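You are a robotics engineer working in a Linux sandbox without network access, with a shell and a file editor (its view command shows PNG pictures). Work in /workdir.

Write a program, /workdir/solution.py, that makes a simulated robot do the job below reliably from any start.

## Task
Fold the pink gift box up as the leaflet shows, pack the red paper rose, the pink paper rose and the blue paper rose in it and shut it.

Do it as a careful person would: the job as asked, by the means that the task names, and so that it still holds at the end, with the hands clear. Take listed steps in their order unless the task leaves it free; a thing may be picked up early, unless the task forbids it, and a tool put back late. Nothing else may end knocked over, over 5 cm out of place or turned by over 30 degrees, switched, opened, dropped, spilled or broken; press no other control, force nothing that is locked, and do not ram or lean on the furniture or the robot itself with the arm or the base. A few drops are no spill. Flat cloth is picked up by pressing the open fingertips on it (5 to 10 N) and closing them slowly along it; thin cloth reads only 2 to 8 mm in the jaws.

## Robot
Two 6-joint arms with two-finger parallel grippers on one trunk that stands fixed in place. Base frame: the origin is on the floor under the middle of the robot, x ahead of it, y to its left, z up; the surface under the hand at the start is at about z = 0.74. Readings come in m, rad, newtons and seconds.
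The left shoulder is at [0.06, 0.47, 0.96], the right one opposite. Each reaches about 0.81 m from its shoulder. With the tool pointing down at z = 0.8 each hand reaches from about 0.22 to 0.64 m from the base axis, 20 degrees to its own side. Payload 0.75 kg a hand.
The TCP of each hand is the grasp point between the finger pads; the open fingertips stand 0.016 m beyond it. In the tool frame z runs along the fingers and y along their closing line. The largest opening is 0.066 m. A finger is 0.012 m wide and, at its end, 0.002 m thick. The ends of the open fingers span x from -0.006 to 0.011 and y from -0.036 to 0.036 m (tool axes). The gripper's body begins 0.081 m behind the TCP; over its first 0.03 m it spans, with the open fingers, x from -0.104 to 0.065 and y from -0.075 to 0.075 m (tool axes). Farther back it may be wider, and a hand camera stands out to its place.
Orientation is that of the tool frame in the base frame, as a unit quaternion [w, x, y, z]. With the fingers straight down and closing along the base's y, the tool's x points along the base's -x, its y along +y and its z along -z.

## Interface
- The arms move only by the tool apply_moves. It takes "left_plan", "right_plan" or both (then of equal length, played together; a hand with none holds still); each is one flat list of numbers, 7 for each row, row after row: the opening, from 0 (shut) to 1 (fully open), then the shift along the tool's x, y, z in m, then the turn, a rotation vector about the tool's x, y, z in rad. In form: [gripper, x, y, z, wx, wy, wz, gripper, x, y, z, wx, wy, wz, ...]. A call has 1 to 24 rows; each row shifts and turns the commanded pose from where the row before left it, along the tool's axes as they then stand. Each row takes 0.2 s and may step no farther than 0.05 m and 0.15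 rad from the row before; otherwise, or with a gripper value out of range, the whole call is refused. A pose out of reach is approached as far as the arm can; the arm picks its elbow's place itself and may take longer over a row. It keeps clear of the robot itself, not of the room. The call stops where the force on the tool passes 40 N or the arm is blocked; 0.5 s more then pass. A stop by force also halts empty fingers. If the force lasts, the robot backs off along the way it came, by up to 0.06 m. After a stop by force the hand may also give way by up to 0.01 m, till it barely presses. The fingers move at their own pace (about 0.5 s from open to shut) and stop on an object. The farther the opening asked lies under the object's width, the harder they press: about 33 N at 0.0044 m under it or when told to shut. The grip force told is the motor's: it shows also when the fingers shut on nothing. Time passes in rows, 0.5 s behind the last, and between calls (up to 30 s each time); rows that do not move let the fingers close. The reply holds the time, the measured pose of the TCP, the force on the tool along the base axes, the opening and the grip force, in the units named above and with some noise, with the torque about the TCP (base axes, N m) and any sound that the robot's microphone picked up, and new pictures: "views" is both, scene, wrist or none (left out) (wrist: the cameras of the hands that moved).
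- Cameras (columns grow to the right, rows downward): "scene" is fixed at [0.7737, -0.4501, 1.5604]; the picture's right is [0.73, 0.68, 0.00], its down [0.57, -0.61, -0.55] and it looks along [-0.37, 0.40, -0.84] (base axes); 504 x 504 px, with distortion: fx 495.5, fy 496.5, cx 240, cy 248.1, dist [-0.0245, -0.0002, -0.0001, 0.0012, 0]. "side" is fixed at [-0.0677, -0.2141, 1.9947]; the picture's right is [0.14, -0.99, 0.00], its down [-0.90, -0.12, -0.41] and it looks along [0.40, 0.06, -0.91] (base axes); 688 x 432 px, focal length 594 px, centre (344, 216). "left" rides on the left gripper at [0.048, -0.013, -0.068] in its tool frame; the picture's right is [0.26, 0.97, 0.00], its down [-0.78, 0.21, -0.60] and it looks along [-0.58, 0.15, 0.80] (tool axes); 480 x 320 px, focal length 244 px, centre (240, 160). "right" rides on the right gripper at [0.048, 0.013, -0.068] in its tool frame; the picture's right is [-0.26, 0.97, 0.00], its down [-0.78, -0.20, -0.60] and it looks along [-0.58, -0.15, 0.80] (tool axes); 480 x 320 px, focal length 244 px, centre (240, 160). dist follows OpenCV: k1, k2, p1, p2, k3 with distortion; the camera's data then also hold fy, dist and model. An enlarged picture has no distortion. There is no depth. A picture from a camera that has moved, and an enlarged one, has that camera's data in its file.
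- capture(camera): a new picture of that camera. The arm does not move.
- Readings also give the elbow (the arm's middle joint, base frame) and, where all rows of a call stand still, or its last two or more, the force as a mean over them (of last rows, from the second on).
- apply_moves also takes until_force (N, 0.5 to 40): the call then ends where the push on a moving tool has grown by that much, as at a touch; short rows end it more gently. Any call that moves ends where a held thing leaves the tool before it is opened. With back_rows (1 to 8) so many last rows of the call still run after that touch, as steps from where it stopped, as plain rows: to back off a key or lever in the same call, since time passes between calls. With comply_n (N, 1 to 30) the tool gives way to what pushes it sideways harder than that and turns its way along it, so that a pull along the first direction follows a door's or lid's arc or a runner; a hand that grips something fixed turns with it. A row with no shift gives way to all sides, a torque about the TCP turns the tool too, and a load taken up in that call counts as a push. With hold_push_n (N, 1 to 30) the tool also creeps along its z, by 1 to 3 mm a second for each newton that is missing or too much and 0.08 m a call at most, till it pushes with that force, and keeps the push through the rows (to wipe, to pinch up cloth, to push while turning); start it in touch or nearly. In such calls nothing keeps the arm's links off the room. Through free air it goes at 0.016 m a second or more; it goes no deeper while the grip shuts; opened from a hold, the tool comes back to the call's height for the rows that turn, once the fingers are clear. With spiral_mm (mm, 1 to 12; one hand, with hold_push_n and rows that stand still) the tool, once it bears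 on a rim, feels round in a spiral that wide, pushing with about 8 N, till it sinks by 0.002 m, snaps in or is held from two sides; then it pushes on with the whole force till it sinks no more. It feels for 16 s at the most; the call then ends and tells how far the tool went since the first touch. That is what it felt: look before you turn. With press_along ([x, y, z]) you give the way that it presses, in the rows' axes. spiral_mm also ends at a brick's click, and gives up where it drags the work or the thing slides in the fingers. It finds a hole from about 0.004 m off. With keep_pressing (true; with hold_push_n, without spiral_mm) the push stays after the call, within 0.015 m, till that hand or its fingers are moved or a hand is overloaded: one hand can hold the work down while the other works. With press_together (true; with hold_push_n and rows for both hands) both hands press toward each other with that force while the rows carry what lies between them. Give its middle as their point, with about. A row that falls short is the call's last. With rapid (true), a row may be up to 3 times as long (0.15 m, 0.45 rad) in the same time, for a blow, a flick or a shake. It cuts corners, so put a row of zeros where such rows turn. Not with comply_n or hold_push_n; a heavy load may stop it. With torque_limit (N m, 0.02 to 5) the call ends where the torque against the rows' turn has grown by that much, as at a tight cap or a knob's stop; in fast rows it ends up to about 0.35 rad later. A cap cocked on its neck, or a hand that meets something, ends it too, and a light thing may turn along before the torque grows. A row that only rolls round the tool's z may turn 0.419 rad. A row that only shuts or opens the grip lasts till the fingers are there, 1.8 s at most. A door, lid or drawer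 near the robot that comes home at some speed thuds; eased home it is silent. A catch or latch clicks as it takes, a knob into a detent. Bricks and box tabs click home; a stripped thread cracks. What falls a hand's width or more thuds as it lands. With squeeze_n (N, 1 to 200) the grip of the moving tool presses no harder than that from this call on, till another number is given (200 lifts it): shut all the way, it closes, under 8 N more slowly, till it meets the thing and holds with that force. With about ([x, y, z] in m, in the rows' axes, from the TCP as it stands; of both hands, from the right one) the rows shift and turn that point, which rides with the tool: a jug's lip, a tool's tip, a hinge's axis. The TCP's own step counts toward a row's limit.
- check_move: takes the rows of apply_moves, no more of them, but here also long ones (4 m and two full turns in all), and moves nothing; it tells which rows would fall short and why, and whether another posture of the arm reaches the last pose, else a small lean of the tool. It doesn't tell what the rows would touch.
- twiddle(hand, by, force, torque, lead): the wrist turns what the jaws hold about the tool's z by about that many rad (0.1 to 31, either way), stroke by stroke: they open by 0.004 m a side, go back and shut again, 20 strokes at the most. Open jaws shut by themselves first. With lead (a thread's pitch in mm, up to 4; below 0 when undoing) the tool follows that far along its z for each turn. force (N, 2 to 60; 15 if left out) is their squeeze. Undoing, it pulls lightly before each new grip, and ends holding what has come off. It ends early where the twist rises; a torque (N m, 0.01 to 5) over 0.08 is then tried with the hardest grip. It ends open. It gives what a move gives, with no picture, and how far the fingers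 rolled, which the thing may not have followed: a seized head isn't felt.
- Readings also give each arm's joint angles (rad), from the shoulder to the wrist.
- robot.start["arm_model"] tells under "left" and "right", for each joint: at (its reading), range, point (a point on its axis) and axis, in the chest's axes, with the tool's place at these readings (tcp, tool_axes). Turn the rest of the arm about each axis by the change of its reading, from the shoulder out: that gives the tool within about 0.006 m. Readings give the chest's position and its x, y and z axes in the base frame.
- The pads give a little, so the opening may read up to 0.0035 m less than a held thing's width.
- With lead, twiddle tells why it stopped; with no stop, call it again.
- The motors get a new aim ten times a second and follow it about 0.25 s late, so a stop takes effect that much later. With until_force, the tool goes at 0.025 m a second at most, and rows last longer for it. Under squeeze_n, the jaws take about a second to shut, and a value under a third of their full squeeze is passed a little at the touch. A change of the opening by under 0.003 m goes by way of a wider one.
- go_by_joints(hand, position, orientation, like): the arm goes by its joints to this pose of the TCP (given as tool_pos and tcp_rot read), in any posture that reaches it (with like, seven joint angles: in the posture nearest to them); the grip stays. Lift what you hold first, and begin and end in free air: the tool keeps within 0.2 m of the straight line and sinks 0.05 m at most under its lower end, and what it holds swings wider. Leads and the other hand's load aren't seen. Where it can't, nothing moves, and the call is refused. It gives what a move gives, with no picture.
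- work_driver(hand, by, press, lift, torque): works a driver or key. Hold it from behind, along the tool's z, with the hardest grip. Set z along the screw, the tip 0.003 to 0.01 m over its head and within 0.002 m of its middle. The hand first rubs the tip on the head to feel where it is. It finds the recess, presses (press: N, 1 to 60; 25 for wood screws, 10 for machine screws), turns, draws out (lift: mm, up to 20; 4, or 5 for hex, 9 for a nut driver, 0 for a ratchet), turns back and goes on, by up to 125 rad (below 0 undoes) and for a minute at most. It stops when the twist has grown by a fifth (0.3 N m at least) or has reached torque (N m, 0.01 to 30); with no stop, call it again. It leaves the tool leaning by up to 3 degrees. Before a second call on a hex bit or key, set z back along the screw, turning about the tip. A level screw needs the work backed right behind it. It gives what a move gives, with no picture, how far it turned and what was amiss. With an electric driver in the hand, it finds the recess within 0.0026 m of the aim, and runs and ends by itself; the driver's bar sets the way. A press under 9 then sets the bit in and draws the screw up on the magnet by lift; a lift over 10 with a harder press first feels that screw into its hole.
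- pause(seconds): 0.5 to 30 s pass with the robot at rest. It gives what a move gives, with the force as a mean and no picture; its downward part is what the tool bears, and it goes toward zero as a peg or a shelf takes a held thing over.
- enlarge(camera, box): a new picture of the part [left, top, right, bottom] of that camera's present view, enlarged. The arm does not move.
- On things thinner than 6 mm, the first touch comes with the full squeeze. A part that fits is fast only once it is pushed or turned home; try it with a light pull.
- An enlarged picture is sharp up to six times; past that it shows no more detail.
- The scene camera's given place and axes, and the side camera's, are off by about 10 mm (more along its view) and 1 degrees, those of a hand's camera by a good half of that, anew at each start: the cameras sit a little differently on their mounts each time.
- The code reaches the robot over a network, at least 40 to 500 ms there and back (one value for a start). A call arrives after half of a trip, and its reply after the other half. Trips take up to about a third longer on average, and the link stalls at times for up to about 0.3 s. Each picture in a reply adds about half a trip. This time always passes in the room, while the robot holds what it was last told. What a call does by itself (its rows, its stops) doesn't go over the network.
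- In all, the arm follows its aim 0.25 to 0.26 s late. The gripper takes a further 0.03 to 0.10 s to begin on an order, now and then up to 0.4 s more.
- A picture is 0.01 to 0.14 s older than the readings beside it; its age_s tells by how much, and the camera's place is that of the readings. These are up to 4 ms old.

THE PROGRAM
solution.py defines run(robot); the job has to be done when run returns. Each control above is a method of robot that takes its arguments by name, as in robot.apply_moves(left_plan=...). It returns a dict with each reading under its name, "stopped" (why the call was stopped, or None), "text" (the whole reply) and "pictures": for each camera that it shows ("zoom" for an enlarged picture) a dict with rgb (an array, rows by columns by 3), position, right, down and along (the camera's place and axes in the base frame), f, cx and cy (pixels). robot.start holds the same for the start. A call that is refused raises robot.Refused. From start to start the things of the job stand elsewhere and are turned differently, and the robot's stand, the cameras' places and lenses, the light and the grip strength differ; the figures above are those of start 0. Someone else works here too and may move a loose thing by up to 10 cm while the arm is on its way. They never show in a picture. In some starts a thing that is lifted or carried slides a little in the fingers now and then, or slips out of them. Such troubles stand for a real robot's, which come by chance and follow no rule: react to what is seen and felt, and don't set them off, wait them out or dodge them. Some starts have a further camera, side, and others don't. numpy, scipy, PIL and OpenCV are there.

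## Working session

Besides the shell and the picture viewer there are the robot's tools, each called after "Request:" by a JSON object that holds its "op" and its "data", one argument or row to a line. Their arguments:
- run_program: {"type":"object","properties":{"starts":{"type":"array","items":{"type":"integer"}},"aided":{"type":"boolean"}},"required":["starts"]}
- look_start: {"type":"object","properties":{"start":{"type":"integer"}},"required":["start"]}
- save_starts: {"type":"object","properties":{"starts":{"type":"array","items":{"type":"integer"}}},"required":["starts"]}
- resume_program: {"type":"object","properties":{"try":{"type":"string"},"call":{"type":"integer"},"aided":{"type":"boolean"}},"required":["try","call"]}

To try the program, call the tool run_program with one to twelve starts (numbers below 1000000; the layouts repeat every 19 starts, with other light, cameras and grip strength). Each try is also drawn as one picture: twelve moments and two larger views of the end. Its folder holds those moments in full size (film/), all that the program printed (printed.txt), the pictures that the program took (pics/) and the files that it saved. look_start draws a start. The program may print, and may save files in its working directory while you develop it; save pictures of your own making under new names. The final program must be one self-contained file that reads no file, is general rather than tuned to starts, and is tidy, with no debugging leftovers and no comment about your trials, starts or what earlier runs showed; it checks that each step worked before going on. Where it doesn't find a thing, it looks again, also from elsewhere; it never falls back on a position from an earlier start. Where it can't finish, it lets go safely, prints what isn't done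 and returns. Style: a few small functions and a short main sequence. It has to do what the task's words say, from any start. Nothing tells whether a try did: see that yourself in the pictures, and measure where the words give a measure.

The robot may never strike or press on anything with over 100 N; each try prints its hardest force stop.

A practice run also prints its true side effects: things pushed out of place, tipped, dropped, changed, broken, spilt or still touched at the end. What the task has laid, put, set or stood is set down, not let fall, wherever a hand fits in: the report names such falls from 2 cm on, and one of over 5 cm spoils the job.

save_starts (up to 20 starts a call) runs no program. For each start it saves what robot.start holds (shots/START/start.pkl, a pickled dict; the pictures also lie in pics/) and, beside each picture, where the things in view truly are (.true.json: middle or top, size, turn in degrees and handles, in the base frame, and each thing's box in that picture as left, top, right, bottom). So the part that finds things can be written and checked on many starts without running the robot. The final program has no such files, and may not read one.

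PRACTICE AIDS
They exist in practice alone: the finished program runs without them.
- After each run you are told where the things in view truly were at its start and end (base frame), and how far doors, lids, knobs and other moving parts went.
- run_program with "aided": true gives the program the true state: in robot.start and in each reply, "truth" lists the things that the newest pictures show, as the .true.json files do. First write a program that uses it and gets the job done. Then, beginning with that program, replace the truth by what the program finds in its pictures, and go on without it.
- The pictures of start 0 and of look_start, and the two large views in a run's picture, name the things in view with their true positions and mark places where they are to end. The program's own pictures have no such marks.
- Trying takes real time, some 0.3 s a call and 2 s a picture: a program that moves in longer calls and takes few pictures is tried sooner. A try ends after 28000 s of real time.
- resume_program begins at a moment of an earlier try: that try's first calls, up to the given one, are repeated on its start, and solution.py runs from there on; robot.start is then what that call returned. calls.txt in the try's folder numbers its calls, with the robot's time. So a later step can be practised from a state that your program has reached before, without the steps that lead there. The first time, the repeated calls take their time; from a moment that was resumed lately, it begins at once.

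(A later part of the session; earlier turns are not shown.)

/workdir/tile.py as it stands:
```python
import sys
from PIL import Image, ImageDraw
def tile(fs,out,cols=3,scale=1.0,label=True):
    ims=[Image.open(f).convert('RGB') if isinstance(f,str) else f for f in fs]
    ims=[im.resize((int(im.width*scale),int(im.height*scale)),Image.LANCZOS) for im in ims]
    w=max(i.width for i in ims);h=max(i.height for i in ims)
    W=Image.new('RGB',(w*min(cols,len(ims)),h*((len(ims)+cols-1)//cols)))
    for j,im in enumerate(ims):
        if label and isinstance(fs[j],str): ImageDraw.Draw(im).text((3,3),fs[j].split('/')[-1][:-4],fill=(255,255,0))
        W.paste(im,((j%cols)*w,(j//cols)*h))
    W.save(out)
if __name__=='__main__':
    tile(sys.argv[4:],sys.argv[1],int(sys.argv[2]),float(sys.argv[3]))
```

```bash
cd /workdir; ls; ls dev runs; cat mk.sh show.sh
```

```text
dev
dry.py
geom.py
mk.sh
pics
rect.py
runs
shots
show.sh
solution.py
start0
tile.py
tmp
dev:
PARTS
cal1.py
cal2.py
core.py
dbg.py
e1.py
e2.py
e3.py
e4.py
e5.py
e6.py
e7.py
fing.py
flat.py
fold.py
kin0.py
lib.py
ortho.py
t1.py
t2.py
vis0.py
vision.py

runs:
002_start5
003_start0
004_start13
005_start8
006_start8
007_start8
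008_start8
009_start8
010_start8
011_start8
012_start8
013_start8
014_start8
015_start8
016_start8
017_start8
018_start8
019_start1
020_start1
021_start1
022_start1
#!/bin/bash
# mk.sh experiment [state.pkl | run-number call]
cd /workdir; cat $(cat dev/PARTS) dev/dbg.py dev/$1.py > solution.py
if [ -n "$3" ]; then python3 - <<P
import pickle,glob
f=open(glob.glob('runs/$2_*/snaps.pkl')[0],'rb'); got=None
try:
    while True:
        d=pickle.load(f)
        if d['n']==$3: got=d
except EOFError: pass
assert got; pickle.dump(got,open('tmp/state.pkl','wb'))
P
echo "BLOB='$(base64 -w0 tmp/state.pkl)'" >> solution.py
elif [ -n "$2" ]; then echo "BLOB='$(base64 -w0 $2)'" >> solution.py; fi
python3 -c "import ast;ast.parse(open('solution.py').read())"
#!/bin/bash
# show.sh [n last pics] [cols] [scale] [grep pattern]
cd /workdir; R=$(ls -d runs/* | tail -1); echo $R; cat $R/log.txt; grep -A12 Traceback $R/printed.txt
if [ "${1:-0}" != 0 ]; then python3 tile.py tmp/a.png ${2:-4} ${3:-0.75} $(ls $R/pics/*.png | grep -E "${4:-.}" | tail -n $1); fi
```

```bash
cd /workdir; cat dev/core.py dev/fold.py dev/dbg.py dev/e7.py
```

```text
"""Folds the pink gift box as its leaflet shows, packs the three paper roses and shuts it."""
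from copy import copy

import cv2
import numpy as np
from scipy.ndimage import map_coordinates
from scipy.optimize import least_squares
from scipy.spatial.transform import Rotation

MM = 0.001
HANDS = ("left", "right")
TABLE_Z = 0.74
FULL_OPENING = 0.066
TIP = np.array([3.2, 0.0, 16.0]) * MM     # middle of the shut fingertips, tool frame
DOWN = np.diag([-1.0, 1.0, -1.0])         # the tool's axes with the fingers straight down


class Failed(Exception):
    """A step could not be done."""


# ---------------------------------------------------------------- geometry

def turn(vector):
    """Rotation matrix of a rotation vector."""
    return cv2.Rodrigues(np.asarray(vector, float))[0]


def turn_vector(matrix):
    return Rotation.from_matrix(matrix).as_rotvec()


def about(axis, degrees):
    """Rotation matrix about x, y or z (0, 1, 2)."""
    return turn(np.eye(3)[axis] * np.radians(degrees))


def frame(rotation=np.eye(3), origin=(0, 0, 0)):
    result = np.eye(4)
    result[:3, :3], result[:3, 3] = rotation, origin
    return result


def twist(six):
    return frame(turn(six[:3]), six[3:])


def pivot(point, vector):
    """Frame that turns about an axis through a point."""
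    rotation = turn(vector)
    return frame(rotation, point - rotation @ point)


def inverse(pose):
    return frame(pose[:3, :3].T, -pose[:3, :3].T @ pose[:3, 3])


def carry(pose, points):
    return np.asarray(points) @ pose[:3, :3].T + pose[:3, 3]


def unit(vectors):
    vectors = np.asarray(vectors, float)
    return vectors / (np.linalg.norm(vectors, axis=-1, keepdims=True) + 1e-12)


def gap(start, end):
    """Shift and turn (base axes) that lead from one pose to another."""
    return np.r_[end[:3, 3] - start[:3, 3], turn_vector(end[:3, :3] @ start[:3, :3].T)]


def camera_frame(picture):
    axes = Rotation.from_matrix(np.c_[picture["right"], picture["down"], picture["along"]])
    return frame(axes.as_matrix(), picture["position"])


def nudged(pose, six):
    return frame(turn(six[3:]) @ pose[:3, :3], pose[:3, 3] + six[:3])


# ---------------------------------------------------------------- arms

STIFFNESS = np.array([50.0, 320, 240, 45, 110, 20])          # of the joints, N m per rad
STICTION = np.array([2.5, 12, 5.5, 3, 5, 3]) * 1e-3          # by how much a moving joint trails, rad
NO_PUSH = np.zeros(6)


class Arm:
    """Kinematics of one arm. Its poses are those of the point between the fingertips."""

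    def __init__(self, start, name):
        model = start["arm_model"][name]
        self.name = name
        self.used = [i for i, (low, high) in enumerate(model["range"]) if high > low]
        chest = np.array(start["chest position"])
        self.points = np.array(model["point"])[self.used] + chest
        self.axes = unit(np.array(model["axis"])[self.used])
        self.zero = np.array(model["at"])[self.used]
        self.limits = np.array(model["range"])[self.used] + [0.06, -0.06]
        axes = Rotation.from_matrix(np.array(model["tool_axes"]).T).as_matrix()
        self.home = frame(axes, model["tcp"] + chest) @ frame(origin=TIP)
        self.errors = np.zeros(18)      # of the joints' zeros, the arm's foot and the camera's mount
        self.read(start)
        self.rest()
        self.aim = frame(DOWN, self.reading[:3, 3])
        self.camera = inverse(self.reading) @ camera_frame(start["pictures"][name])
        self.grip = min(1.0, self.opening / FULL_OPENING)

    def read(self, reply):
        w, x, y, z = reply[self.name + "_tcp_rot"]
        tool = frame(Rotation.from_quat([x, y, z, w]).as_matrix(), reply[self.name + "_tool_pos"])
        self.reading = tool @ frame(origin=TIP)
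        self.joints = np.array(reply[self.name + "_joint angles"])[self.used]
        self.opening = reply[self.name + "_opening"]
        self.load = np.r_[reply[self.name + "_force"], reply[self.name + "_wrist_torque"]]

    def rest(self):
        """The commanded pose has become the measured one."""
        self.aim, self.goal, self.push = self.reading, self.pose, NO_PUSH
        self.planned, self.heading, self.trim = self.solve(self.reading, self.joints), np.zeros(6), np.zeros(6)

    def learn(self, miss):
        """Later moves make up for this miss (shift and turn from the goal)."""
        self.trim = self.trim - miss
        self.goal = nudged(self.goal, miss)
        self.planned = self.reach(self.goal, self.planned)[1]

    def links(self, joints):
        result = [np.eye(4)]
        for point, axis, angle in zip(self.points, self.axes, joints - self.zero):
            result.append(result[-1] @ pivot(point, axis * angle))
        return result

    def correction(self, joints, errors=None):
        """Frame that takes what is read at these joint angles to where it truly is."""
        errors = self.errors if errors is None else errors
        foot = frame(origin=self.points[1]) @ twist(errors[6:12]) @ frame(origin=-self.points[1])
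        return foot @ self.links(joints + errors[:6])[-1] @ inverse(self.links(joints)[-1])

    @property
    def pose(self):
        return self.correction(self.joints) @ self.reading

    def forward(self, joints):
        """The pose at these joint angles, and its slope."""
        links = self.links(joints)
        pose = links[-1] @ self.home
        axes = np.array([link[:3, :3] @ axis for link, axis in zip(links, self.axes)])
        points = np.array([carry(link, point) for link, point in zip(links, self.points)])
        return pose, np.c_[np.cross(axes, pose[:3, 3] - points), axes].T

    def solve(self, pose, joints):
        """Joint angles near the given ones at which the arm reads this pose, or None."""
        for _ in range(40):
            now, slope = self.forward(joints)
            miss = gap(now, pose)
            if np.abs(miss).max() < 1e-4:
                return joints
            step = np.linalg.solve(slope.T @ slope + 1e-5 * np.eye(6), slope.T @ miss)
            joints = np.clip(joints + step / max(1, np.abs(step).max() / 0.3), *self.limits.T)
        return None

    def reach(self, pose, joints):
        """What the arm reads at a true pose, and its joint angles there."""
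        for _ in range(2):
            reading = inverse(self.correction(joints)) @ pose
            joints = self.solve(reading, joints)
            if joints is None:
                raise Failed(f"the {self.name} arm does not reach {np.round(pose[:3, 3], 3)}")
        return reading, joints

    def row(self, pose, grip, push):
        """Plans a row to a true pose, allowing for the joints' friction and for how they give under the push."""
        reading, joints = self.reach(pose, self.planned)
        self.heading = np.clip(self.heading + (joints - self.planned) / 0.002, -1, 1)
        slope = self.forward(joints)[1]
        aim = nudged(reading, slope @ (STICTION * self.heading + slope.T @ push / STIFFNESS) + self.trim)
        move = frame(origin=TIP) @ inverse(self.aim) @ aim @ frame(origin=-TIP)
        self.aim, self.goal, self.grip, self.push, self.planned = aim, pose, grip, push, joints
        return [grip, *move[:3, 3], *turn_vector(move[:3, :3])]


class Rig:
    """Moves the arms along true poses and takes pictures with true camera poses."""

    def __init__(self, robot):
        self.robot = robot
        self.arms = {hand: Arm(robot.start, hand) for hand in HANDS}
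        self.reply = robot.start

    def note(self, reply):
        self.reply = reply
        for arm in self.arms.values():
            arm.read(reply)

    def rows(self, paths, step, swing):
        """Cuts paths of (pose, grip, push) into rows, each with the arm's state after it."""
        arms = {hand: copy(self.arms[hand]) for hand in paths}
        rows = {hand: [] for hand in paths}
        for goals in zip(*paths.values()):
            starts = [copy(arm) for arm in arms.values()]
            ways = [gap(start.goal, goal[0]) for start, goal in zip(starts, goals)]
            count = int(max(max(np.linalg.norm(way[:3]) / step, np.linalg.norm(way[3:]) / swing,
                                np.linalg.norm(goal[2][:3] - start.push[:3]) / 8)
                            for start, way, goal in zip(starts, ways, goals)) + 0.95) or 1
            for hand, start, way, (_, grip, push) in zip(paths, starts, ways, goals):
                for share in np.arange(1, count + 1) / count:
                    row = arms[hand].row(nudged(start.goal, way * share), start.grip + (grip - start.grip) * share,
                                         start.push + (push - start.push) * share)
                    rows[hand].append((row, copy(arms[hand])))
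        return rows

    def move(self, paths, step=0.03, swing=0.1, **options):
        rows = self.rows(paths, step, swing)
        for first in range(0, len(next(iter(rows.values()))), 24):
            parts = {hand: rows[hand][first:first + 24] for hand in rows}
            plans = {hand + "_plan": [float(x) for row, _ in part for x in row] for hand, part in parts.items()}
            reply = self.robot.apply_moves(**plans, **options)
            for hand, part in parts.items():
                vars(self.arms[hand]).update(vars(part[-1][1]))
            self.note(reply)
            if reply["stopped"] or "out of reach" in reply["text"]:
                for hand in parts:
                    self.arms[hand].rest()
                return False
        return True

    def go(self, hand, *poses, grip=None, push=NO_PUSH, **options):
        grip = self.arms[hand].grip if grip is None else grip
        return self.move({hand: [(pose, grip, push) for pose in poses]}, **options)

    def fly(self, hand, *poses, **options):
        """A move through free air, which also tells how far the arm hangs off its goal."""
        arm = self.arms[hand]
        if self.go(hand, *poses, **options):
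            arm.learn(gap(arm.goal, arm.pose))

    def wait(self, seconds):
        self.note(self.robot.pause(seconds=seconds))

    def look(self, camera):
        if camera in HANDS:
            self.wait(0.6)
        picture = self.robot.capture(camera=camera)["pictures"][camera]
        return View(picture, self.arms.get(camera))

def hinge_frame(box, point, outward):
    """x outward across the hinge, z up; origin on the table under the hinge"""
    return box @ frame(about(2, outward), np.r_[point, 0] * MM)

def straddle(hinge, spin, back, roll, opening, force=0, lift=0, pinch=0):
    """The inner fingertip stands on the card, back mm behind the hinge; the hand is rolled inward about it."""
    inner = np.array([-back, 0, 2.5 + lift])
    across = about(1, -roll)[:, 0]
    pose = hand_pose(hinge, inner + across * (opening / 2 + 1.4), (-roll, 0), spin)
    down = np.array([0, 0, -force])
    return pose, np.clip((opening - pinch) / 66, 0, 1), np.r_[down, np.cross(carry(hinge, inner * MM) - pose[:3, 3], down)]

def held_edge(depth, back, start, angle):
    """roll and opening at which the edge, met at the angle start, is at this angle"""
    up = depth * np.sin(np.radians(start))
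    x, z = depth * np.cos(np.radians(angle)) + back, depth * np.sin(np.radians(angle)) - 2.5
    return np.degrees(np.arctan2(z, x) - np.arcsin(up / np.hypot(x, z))), np.sqrt(x * x + z * z - up * up) - 0.08 * up - 1.4

import pickle, time, os
np.set_printoptions(precision=4,suppress=True,linewidth=200)
LOG=open('log.txt','w')
def log(*a): print(*a,file=LOG,flush=True)
SHORT={'left side':'Ls','right side':'Rs','left front ear':'LF','right front ear':'RF','left back ear':'LB','right back ear':'RB','front wall':'fw','wall top':'wt','inner wall':'iw','back wall':'bw','lid':'lid','left lid wing':'Lw','right lid wing':'Rw','lid flap':'fl'}
class Spy:
    """wraps the robot, keeps the truth"""
    def __init__(s,robot):
        s._r=robot; s.Refused=robot.Refused; s.start=robot.start; s.truth={}; s.n=0; s.fresh=set(); s.eat(robot.start)
    def eat(s,r):
        for t in r.get('truth',[]):
            k=t['name'].replace('pink gift box','').strip(); s.truth[k]=t; s.fresh.add(k)
        if 'sound' in r or 'click' in r['text'] or 'thud' in r['text']: log('   call',s.n,'SOUND',[l for l in r['text'].split('\n') if 'sound' in l or 'click' in l or 'thud' in l])
        if r['stopped']: log('   call',s.n,'STOPPED',r['stopped'])
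        if 'out of reach' in r['text']: log('   call',s.n,[l for l in r['text'].split('\n') if 'out of reach' in l])
        return r
    def __getattr__(s,n):
        def f(**k):
            snap(); r=getattr(s._r,n)(**k); s.n+=1; return s.eat(r)
        return f
    def angles(s):
        o=' '.join(f"{SHORT[k]}={s.truth[k]['now']:.1f}" for k in SHORT if k in s.fresh and abs(s.truth[k]['now'])>0.15)
        if '' in s.fresh: t=s.truth['']; o+=f" box={t['centre']},{t['yaw']},{t['tilt']}"
        s.fresh=set(); return o
    def place(s):
        t=s.truth['']; return np.array([t['centre'][0],t['centre'][1],np.radians((t['yaw']%360)-180)])
def zoom(rig,c,P,half):
    pic=FIXED[c]; d=np.array(P)-pic['position']; z=d@pic['along']
    u,v=pic['cx']+pic['f']*(d@pic['right'])/z,pic['cy']+pic['f']*(d@pic['down'])/z; H,W=pic['shape']; a=half*pic['f']/z; b=a*H/W
    u=np.clip(u,a,W-a); v=np.clip(v,b,H-b)
    return rig.robot.enlarge(camera=c,box=[int(u-a),int(v-b),int(u+a),int(v+b)])['pictures']['zoom']
FIXED={}
MEM={}; RIG=[]; SNAPS=open('snaps.pkl','wb')
def snap():
    if RIG:
        rig=RIG[0]; pickle.dump(dict(arms={h:a.__dict__ for h,a in rig.arms.items()},FIXED=FIXED,extra=MEM,n=rig.robot.n,truth=rig.robot.truth),SNAPS); SNAPS.flush()
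import atexit; atexit.register(snap)
def mark(rig,name): log('MARK',name,'at call',rig.robot.n); snap()
def begin(robot):
    spy=Spy(robot)
    for c in ('scene','side'):
        p=robot.start.get('pictures',{}).get(c)
        if p: FIXED[c]={**{k:v for k,v in p.items() if k!='rgb'},'shape':p['rgb'].shape[:2]}
    RIG.append(Rig(spy)); return RIG[0]
def restore(robot,blob):
    import base64
    d=pickle.loads(base64.b64decode(blob)); rig=Rig.__new__(Rig); rig.robot=Spy(robot); rig.robot.n=d['n']; rig.reply=robot.start; rig.arms={}
    rig.robot.truth={**d.get('truth',{}),**rig.robot.truth}
    for h,a in d['arms'].items(): rig.arms[h]=Arm.__new__(Arm); rig.arms[h].__dict__.update(a)
    FIXED.update(d['FIXED']); MEM.update(d['extra']); RIG.append(rig); return rig,MEM
def state(rig,box,tag,*hands):
    s=''
    for h in hands:
        a=rig.arms[h]; p=carry(inverse(box),a.pose[:3,3])*1e3; g=gap(a.goal,a.pose); e=np.r_[g[:3]@box[:3,:3]*1e3,g[3:]@box[:3,:3]*57.3]
        s+=f" {h[0]}:{np.round(p,1)} miss{np.round(e,1)} F{np.round(np.array(rig.reply[h+'_force'])@box[:3,:3],0)} op{a.opening*1e3:.1f},{rig.reply[h+'_gripper_force']:.0f}N"
    log(f'[{rig.robot.n}]',tag,s,'|',rig.robot.angles())
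def truebox(rig):
    return planar(*(rig.robot.place()+MEM['off']))
def spot(rig,h,box,s):
    return np.round(carry(inverse(box)@rig.arms[h].pose,np.array(s)*MM)*1e3,1)
def run(robot):
    rig,ex=restore(robot,BLOB); h='right'; arm=rig.arms[h]; P=22
    for name,pt,out,sp,L,top in (('right side',(-71.5,0),180,-90,43.2,138),):
        for k,a1 in enumerate((25,62,top)):
            box=truebox(rig); hg=hinge_frame(box,pt,out); a0=max(0,rig.robot.truth[name]['now'])
            def st(t):
                p=inverse(hg)@arm.pose; a,b=sorted([carry(p,[0,s*arm.opening/2,0])[[0,2]]*1e3 for s in (1,-1)],key=lambda x:x[0])
                state(rig,box,f'{t} in{np.round(a,1)} out{np.round(b,1)}',h)
            d=63-L*np.cos(np.radians(a0))
            S=lambda *a,**k: straddle(hg,sp,d,*a,**k)
            if k==0: rig.go(h,S(-4,66,lift=60)[0],grip=1)
            rig.fly(h,S(-4,66,lift=10)[0],grip=1)
            rig.move({h:[S(-4,66,lift=1.5),S(-3.5,66,P)]}); st('press')
            r,o=held_edge(L,d,a0,a0)
            rig.move({h:[S(-3.5,o,P,pinch=4)]*2}); st(f'close {r:.1f} {o:.1f}')
            extra=arm.opening*1e3-o
            path=[(r,o+extra) for r,o in (held_edge(L,d+extra,a0,a) for a in np.linspace(a0,min(a1,70),6)[1:])]
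            path=[held_edge(L,d+extra,a0,a) for a in np.linspace(a0,min(a1,70),6)[1:]]
            rig.move({h:[S(r,o,P,pinch=4) for r,o in path]}); st(f'lift {path[-1]}')
            if k==2:
                for a in (120,130,138):
                    o=(d+extra)*np.sin(np.radians(a))/np.sin(np.radians(a-30))+2
                    rig.move({h:[S(30,o,P,pinch=3)]*2}); st(f'over {a} {o:.1f}')
                rig.look(h); rig.wait(5); st('dwell')
                rig.move({h:[S(20,45,P),S(5,66,P),S(5,66,0,lift=8)]}); st('off')
            else:
                rig.wait(2); st('dwell')
                rig.move({h:[S(r,o,P,pinch=2) for r,o in path[3:1:-1]]+[S(0,66,P/2),S(-4,66,0,lift=8)]}); st('off')
    mark(rig,'end')
```

```bash
cd /workdir; cat dev/vision.py dev/flat.py dry.py
```

```text
# ---------------------------------------------------------------- pictures

class View:
    """A picture with its camera."""

    def __init__(self, picture, arm=None):
        self.picture, self.arm = picture, arm
        self.rgb = picture["rgb"].astype(np.float32)
        self.pose = self.given = camera_frame(picture)
        if arm:
            self.joints, self.opening = arm.joints, arm.opening
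            self.place()
        red, green, blue = np.moveaxis(self.rgb, 2, 0)
        self.pinkness = cv2.GaussianBlur(red + blue - 2 * green, (0, 0), 0.7)
        self.brightness = cv2.GaussianBlur(self.rgb.max(axis=2), (0, 0), 0.7)
        dark = cv2.morphologyEx((self.rgb.mean(axis=2) < 75).astype(np.uint8), cv2.MORPH_OPEN, np.ones((7, 7)))
        self.blocked = cv2.dilate(dark, np.ones((9, 9)))

    def place(self, errors=None):
        """Sets the hand camera's true pose from what is known of its arm's errors."""
        errors = self.arm.errors if errors is None else errors
        self.pose = self.arm.correction(self.joints, errors) @ self.given @ twist(errors[12:])
        return self.pose

    def misses(self, points, found, normals, pose=None):
        return ((self.project(points, pose) - found) * normals).sum(axis=1)

    def project(self, points, pose=None):
        local = carry(inverse(self.pose if pose is None else pose), points)
        flat = local[..., :2] / np.maximum(local[..., 2:], 1e-3)
        lens = self.picture
        if "dist" in lens:
            k1, k2, p1, p2 = lens["dist"][:4]
            x, y = np.clip(flat[..., 0], -1.5, 1.5), np.clip(flat[..., 1], -1.5, 1.5)
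            r2 = x * x + y * y
            flat = flat * (1 + k1 * r2 + k2 * r2 * r2)[..., None] + np.stack(
                [2 * p1 * x * y + p2 * (r2 + 2 * x * x), p1 * (r2 + 2 * y * y) + 2 * p2 * x * y], -1)
        return flat * [lens["f"], lens.get("fy", lens["f"])] + [lens["cx"] - 0.5, lens["cy"] - 0.5]

    def normals(self, points, along, inside, pose=None):
        """Pixels of points on edges, and the edges' outward normals in the picture."""
        pixels = self.project(points, pose)
        tangent = unit(self.project(points + along * 1e-4, pose) - pixels)
        normal = np.c_[tangent[:, 1], -tangent[:, 0]]
        side = np.sign(((pixels - self.project(inside, pose)) * normal).sum(axis=1))
        return pixels, normal * side[:, None]


def sample(image, pixels, outside=np.nan, order=1):
    return map_coordinates(image, [pixels[..., 1], pixels[..., 0]], order=order, cval=outside)


def find_steps(image, pixels, normals, reach, blocked=None):
    """Where the image falls most steeply along each normal, and by how much."""
    offsets = np.arange(-reach - 2, reach + 2.01, 0.5)
    line = pixels[:, None] + normals[:, None] * offsets[None, :, None]
    values = sample(image, line)
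    fall = np.nan_to_num(values[:, :-6] - values[:, 6:])
    if blocked is not None:
        fall *= sample(blocked, line[:, 3:-3], 1, 0) == 0
    index, best = np.arange(len(pixels)), fall[:, 1:-1].argmax(axis=1) + 1
    before, peak, after = (fall[index, best + k] for k in (-1, 0, 1))
    fine = 0.5 * np.clip(0.5 * (before - after) / (before - 2 * peak + after - 1e-6), -1, 1)
    return pixels + normals * (offsets[3:-3][best] + fine)[:, None], peak * (np.minimum(before, after) > 0)


# ---------------------------------------------------------------- calibration

def finger_edges(opening):
    """Points on the fingers' outlines, the edges' directions and points inside (tool frame)."""
    points, along, inside = [], [], []
    for sign in (1, -1):
        y = opening / 2 - 0.13 * MM
        top, low, outer = (np.array([x * MM, sign * (y + t * MM), 0.016]) for x, t in ((8.1, 0), (-1.76, 0), (8.1, 1.38)))
        lines = [(outer, np.array([0.217, sign * 0.391, -1]) * 0.03)]
        if opening > 0.02:
            lines += [(top, low - top), (low, np.array([-0.326, sign * 0.082, -1]) * 0.03)]
        for start, span in lines:
            for share in np.linspace(0.12, 0.88, 8):
                points.append(start + span * share)
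                along.append(unit(span))
                inside.append([0.002, sign * (y + 0.004), 0])
    return np.array(points), np.array(along), np.array(inside)


def fit_edges(measure, count, spread, reaches):
    """Fits numbers to picture edges. measure(x, reach) gives a function from x to pixel misses.

    Returns the numbers, the information that the edges hold about them, and the misses."""
    x = np.zeros(count)
    for reach in reaches:
        misses = measure(x, reach)
        fit = least_squares(lambda x: np.r_[misses(x), 0.3 * x / spread], x, loss="cauchy",
                            f_scale=max(0.5, reach / 5), x_scale=spread, max_nfev=12)
        x = fit.x
    slope = fit.jac[:-count]
    return x, slope.T @ slope / 0.5 ** 2, np.abs(fit.fun[:-count])


def whitener(information, play):
    """Weights for a measured pose that also has this much play."""
    covariance = np.linalg.inv(information + np.eye(len(play))) + np.diag(np.square(play))
    return np.linalg.cholesky(np.linalg.inv(covariance)).T


def measure_mount(views):
    """How the hand camera sits, from the outlines of the fingers, with weights."""
    camera = frame(origin=TIP) @ views[0].arm.camera

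    def measure(x, reach):
        seen = []
        for view in views:
            points, along, inside = finger_edges(view.opening)
            pixels, normals = view.normals(points, along, inside, camera @ twist(x))
            found, strength = find_steps(-np.minimum(view.brightness, 170), pixels, normals, reach)
            seen.append((view, *(values[strength > 40] for values in (points, found, normals))))
        return lambda x: np.concatenate([view.misses(*edges, camera @ twist(x)) for view, *edges in seen])
    mount, information, misses = fit_edges(measure, 6, np.repeat([0.006, 0.004], 3), (40, 30, 20, 12, 6, 3, 2))
    if len(misses) < 20 * len(views) or np.median(misses) > 0.5:
        raise Failed("the hand camera does not show the fingers as expected")
    return mount, whitener(information / len(views), np.full(6, 1e-4))

CARD = 2.5 * MM
_half=[(22,166.9),(23.3,169.6),(55,169.6),(56.6,166.9),(66,166.9),(69,120),(74.7,120),(74.7,128.6),(102.7,128.6),(112.6,108.7),(112.6,73.8),(114.7,73.8),(114.7,-73.8),(112.8,-73.8),(112.8,-103.5),(102.6,-123.3),(75,-123.3),(68,-122),(68,-126),(74,-127.2),(84.3,-134.7),(94,-147.2),(102.4,-164.6),(102.4,-242.3),(68.3,-255.5),(67.5,-262.8),(62,-263),(50.5,-296.9)]
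OUTLINE = np.array(_half+[(-x,y) for x,y in _half[::-1]])*MM

def outline_edges():
    points, along = [], []
    for a, b in zip(OUTLINE, np.roll(OUTLINE, -1, 0)):
        length = np.linalg.norm(b - a)
        if length > 0.009:
            count = max(1, int((length - 0.004) / 0.005))
            for share in (np.arange(count) + 0.5) / count:
                points.append([*(a + unit(b - a) * (0.002 + share * (length - 0.004))), CARD])
                along.append([*unit(b - a), 0])
    points, along = np.array(points), np.array(along)
    return points, along, points + np.cross(along, [0, 0, 1]) * 0.002

def planar(x, y, angle):
    return frame(turn([0, 0, angle]), (x, y, TABLE_Z))

def outline_seen(view, box, reach):
    points, along, inside = outline_edges()
    pixels, normals = view.normals(carry(box, points), along @ box[:3, :3].T, carry(box, inside))
    found, strength = find_steps(view.pinkness, pixels, normals, reach, view.blocked)
    good = (strength > 30) & (carry(inverse(view.pose) @ box, points)[:, 2] > 0.02)
    return points[good], found[good], normals[good]

def measure_camera(view, box):
    """The camera's pose in the frame of the flat blank, with weights; None if it does not show it."""
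    start = view.place()

    def measure(x, reach):
        view.pose = start @ twist(x)
        points, found, normals = outline_seen(view, box, reach)
        return lambda x: view.misses(carry(box, points), found, normals, start @ twist(x))
    x, information, misses = fit_edges(measure, 6, np.repeat([0.06, 0.02], 3), (40, 25, 16, 10, 6, 3, 2))
    log('view', len(misses), np.median(misses), x)
    if len(misses) < 50 or np.percentile(misses, 75) > 0.5:
        return None
    return inverse(box) @ start @ twist(x), whitener(information, np.repeat([0.002, 0.0006], 3))

def untwist(pose):
    return np.r_[turn_vector(pose[:3, :3]), pose[:3, 3]]

def calibrate_arms(rig, views, place):
    """Fits both arms' errors and the blank's place (x, y, angle) to hand pictures of the blank."""
    spread = np.tile(np.repeat([0.01, 0.02, 0.06, 0.005, 0.003, 0.005, 0.004], [3, 2, 1, 3, 3, 3, 3]), 2)
    mounts = [measure_mount([view for view in views if view.arm.name == hand]) for hand in HANDS]
    for hand, (mount, _) in zip(HANDS, mounts):
        rig.arms[hand].errors[12:] = mount
    seen = [(view, measure_camera(view, planar(*place))) for view in views]

    def misses(x):
        errors = dict(zip(HANDS, x[:36].reshape(2, 18)))
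        parts = [weights @ untwist(inverse(planar(*x[36:]) @ camera) @ view.place(errors[view.arm.name]))
                 for view, (camera, weights) in (pair for pair in seen if pair[1])]
        parts += [weights @ (errors[hand][12:] - mount) for hand, (mount, weights) in zip(HANDS, mounts)]
        return np.concatenate(parts + [x[:36] / spread])
    fit = least_squares(misses, np.r_[np.zeros(36), place], loss="soft_l1", f_scale=2.5, x_scale=0.01)
    for hand, errors in zip(HANDS, fit.x[:36].reshape(2, 18)):
        arm = rig.arms[hand]
        arm.errors = errors
        arm.goal = arm.correction(arm.planned) @ arm.forward(arm.planned)[0]
    return fit.x[36:], fit.fun.std(), np.abs(fit.fun).max()


def hand_pose(box, point, lean=(0, 0), spin=0):
    """Fingertip pose at a point (mm, box frame); the wrist leans toward +X and +Y by these degrees."""
    tilt = turn(np.radians([-lean[1], lean[0], 0]))
    return box @ frame(tilt @ about(2, spin) @ DOWN, np.array(point, float) * MM)

def park_pose(hand):
    return frame(DOWN, (0.3, 0.3 if hand == "left" else -0.42, 0.98))

def viewing_pose(arm, box, point, distance, lean, spin):
    """Pose from which the hand camera sees a point (mm, box frame) just above the fingertips."""
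    pose = hand_pose(box, point, lean, spin)
    spot = carry(arm.camera, unit([0, -0.3, 1]) * distance * MM)
    return pose @ frame(origin=-spot)

def calibrate(rig, place):
    box = planar(*place)
    views = []
    rig.move({hand: [(park_pose(hand), 1.0, NO_PUSH)] for hand in HANDS})
    for hand, s in (("left", 1), ("right", -1)):
        own = []
        arm = rig.arms[hand]
        y0 = 30 if hand == "left" else -90
        for point, d, lean, spin in (((0, y0+s*30, 0), 330, (0, s * 20), 0), ((0, y0, 0), 260, (0, s * 20), -s * 90), ((0, y0 + s * 40, 0), 200, (0, s * 35), -s * 60),
                                  ((0, y0, 0), 240, (-10, s * 25), -s * 150), ((0, y0, 0), 220, (10, s * 35), -s * 20), ((0, y0+s*30, 0), 260, (-20, s * 40), s * 50), ((0, y0+s*50, 0), 240, (-10, s*10), s * 20)):
            try:
                rig.go(hand, viewing_pose(arm, box, point, d, lean, spin), grip=1, step=0.03, swing=0.1)
            except Failed as e:
                log(e); continue
            own.append(rig.look(hand))
        views += own
        rig.go(hand, park_pose(hand))
    pickle.dump([(v.picture,v.arm.name,v.joints,v.opening) for v in views],open('views.pkl','wb'))
    out = calibrate_arms(rig, views, place)
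    log(out, [rig.arms[h].errors for h in HANDS])
    return out[0]
"""dry.py start : runs solution.py on a purely kinematic stand-in (no contact, no pictures) to catch reach errors."""
import sys,os,pickle,runpy,json,base64,numpy as np
from scipy.spatial.transform import Rotation
S=sys.argv[1]; start=pickle.load(open(f'/workdir/shots/{S}/start.pkl','rb'))
import glob
truth=[t for f in glob.glob(f'/workdir/shots/{S}/pics/*.true.json') for t in json.load(open(f))['things']]
os.chdir('/workdir/tmp'); G=runpy.run_path('/workdir/solution.py')
class R:
    class Refused(Exception): pass
    def __init__(s):
        s.a={h:G['Arm'](start,h) for h in G['HANDS']}; s.start=dict(start,truth=truth); s.rows=0
        if 'BLOB' in G:
            d=pickle.loads(base64.b64decode(G['BLOB']))
            for h in s.a: s.a[h].aim=d['arms'][h]['aim']; s.a[h].joints=d['arms'][h]['joints']
    def reply(s):
        r=dict(start,truth=truth,stopped=None,text='')
        for h,a in s.a.items():
            t=a.aim@G['frame'](origin=-G['TIP']); x,y,z,w=Rotation.from_matrix(t[:3,:3]).as_quat()
            q=np.zeros(7); q[a.used]=a.joints
            r.update({h+'_tool_pos':t[:3,3],h+'_tcp_rot':[w,x,y,z],h+'_joint angles':q,h+'_opening':a.grip*.066})
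        return r
    def apply_moves(s,left_plan=None,right_plan=None,**k):
        for h,p in (('left',left_plan),('right',right_plan)):
            if p is None: continue
            a=s.a[h]
            for r in np.reshape(p,(-1,7)):
                m=3 if k.get('rapid') else 1
                assert np.linalg.norm(r[1:4])<=.05*m and np.linalg.norm(r[4:])<=.15*m,r
                a.aim=a.aim@G['frame'](origin=-G['TIP'])@G['frame'](G['turn'](r[4:]),r[1:4])@G['frame'](origin=G['TIP']); a.grip=r[0]
                q=a.solve(a.aim,a.joints); assert q is not None,'reach'; a.joints=q
        return s.reply()
    def pause(s,**k): return s.reply()
    def capture(s,camera): return dict(s.reply(),pictures={camera:start['pictures'].get(camera,start['pictures']['scene'])})
    def enlarge(s,**k): return dict(s.reply(),pictures={'zoom':start['pictures']['scene']})
G['run'](R()); print('dry ok')
```

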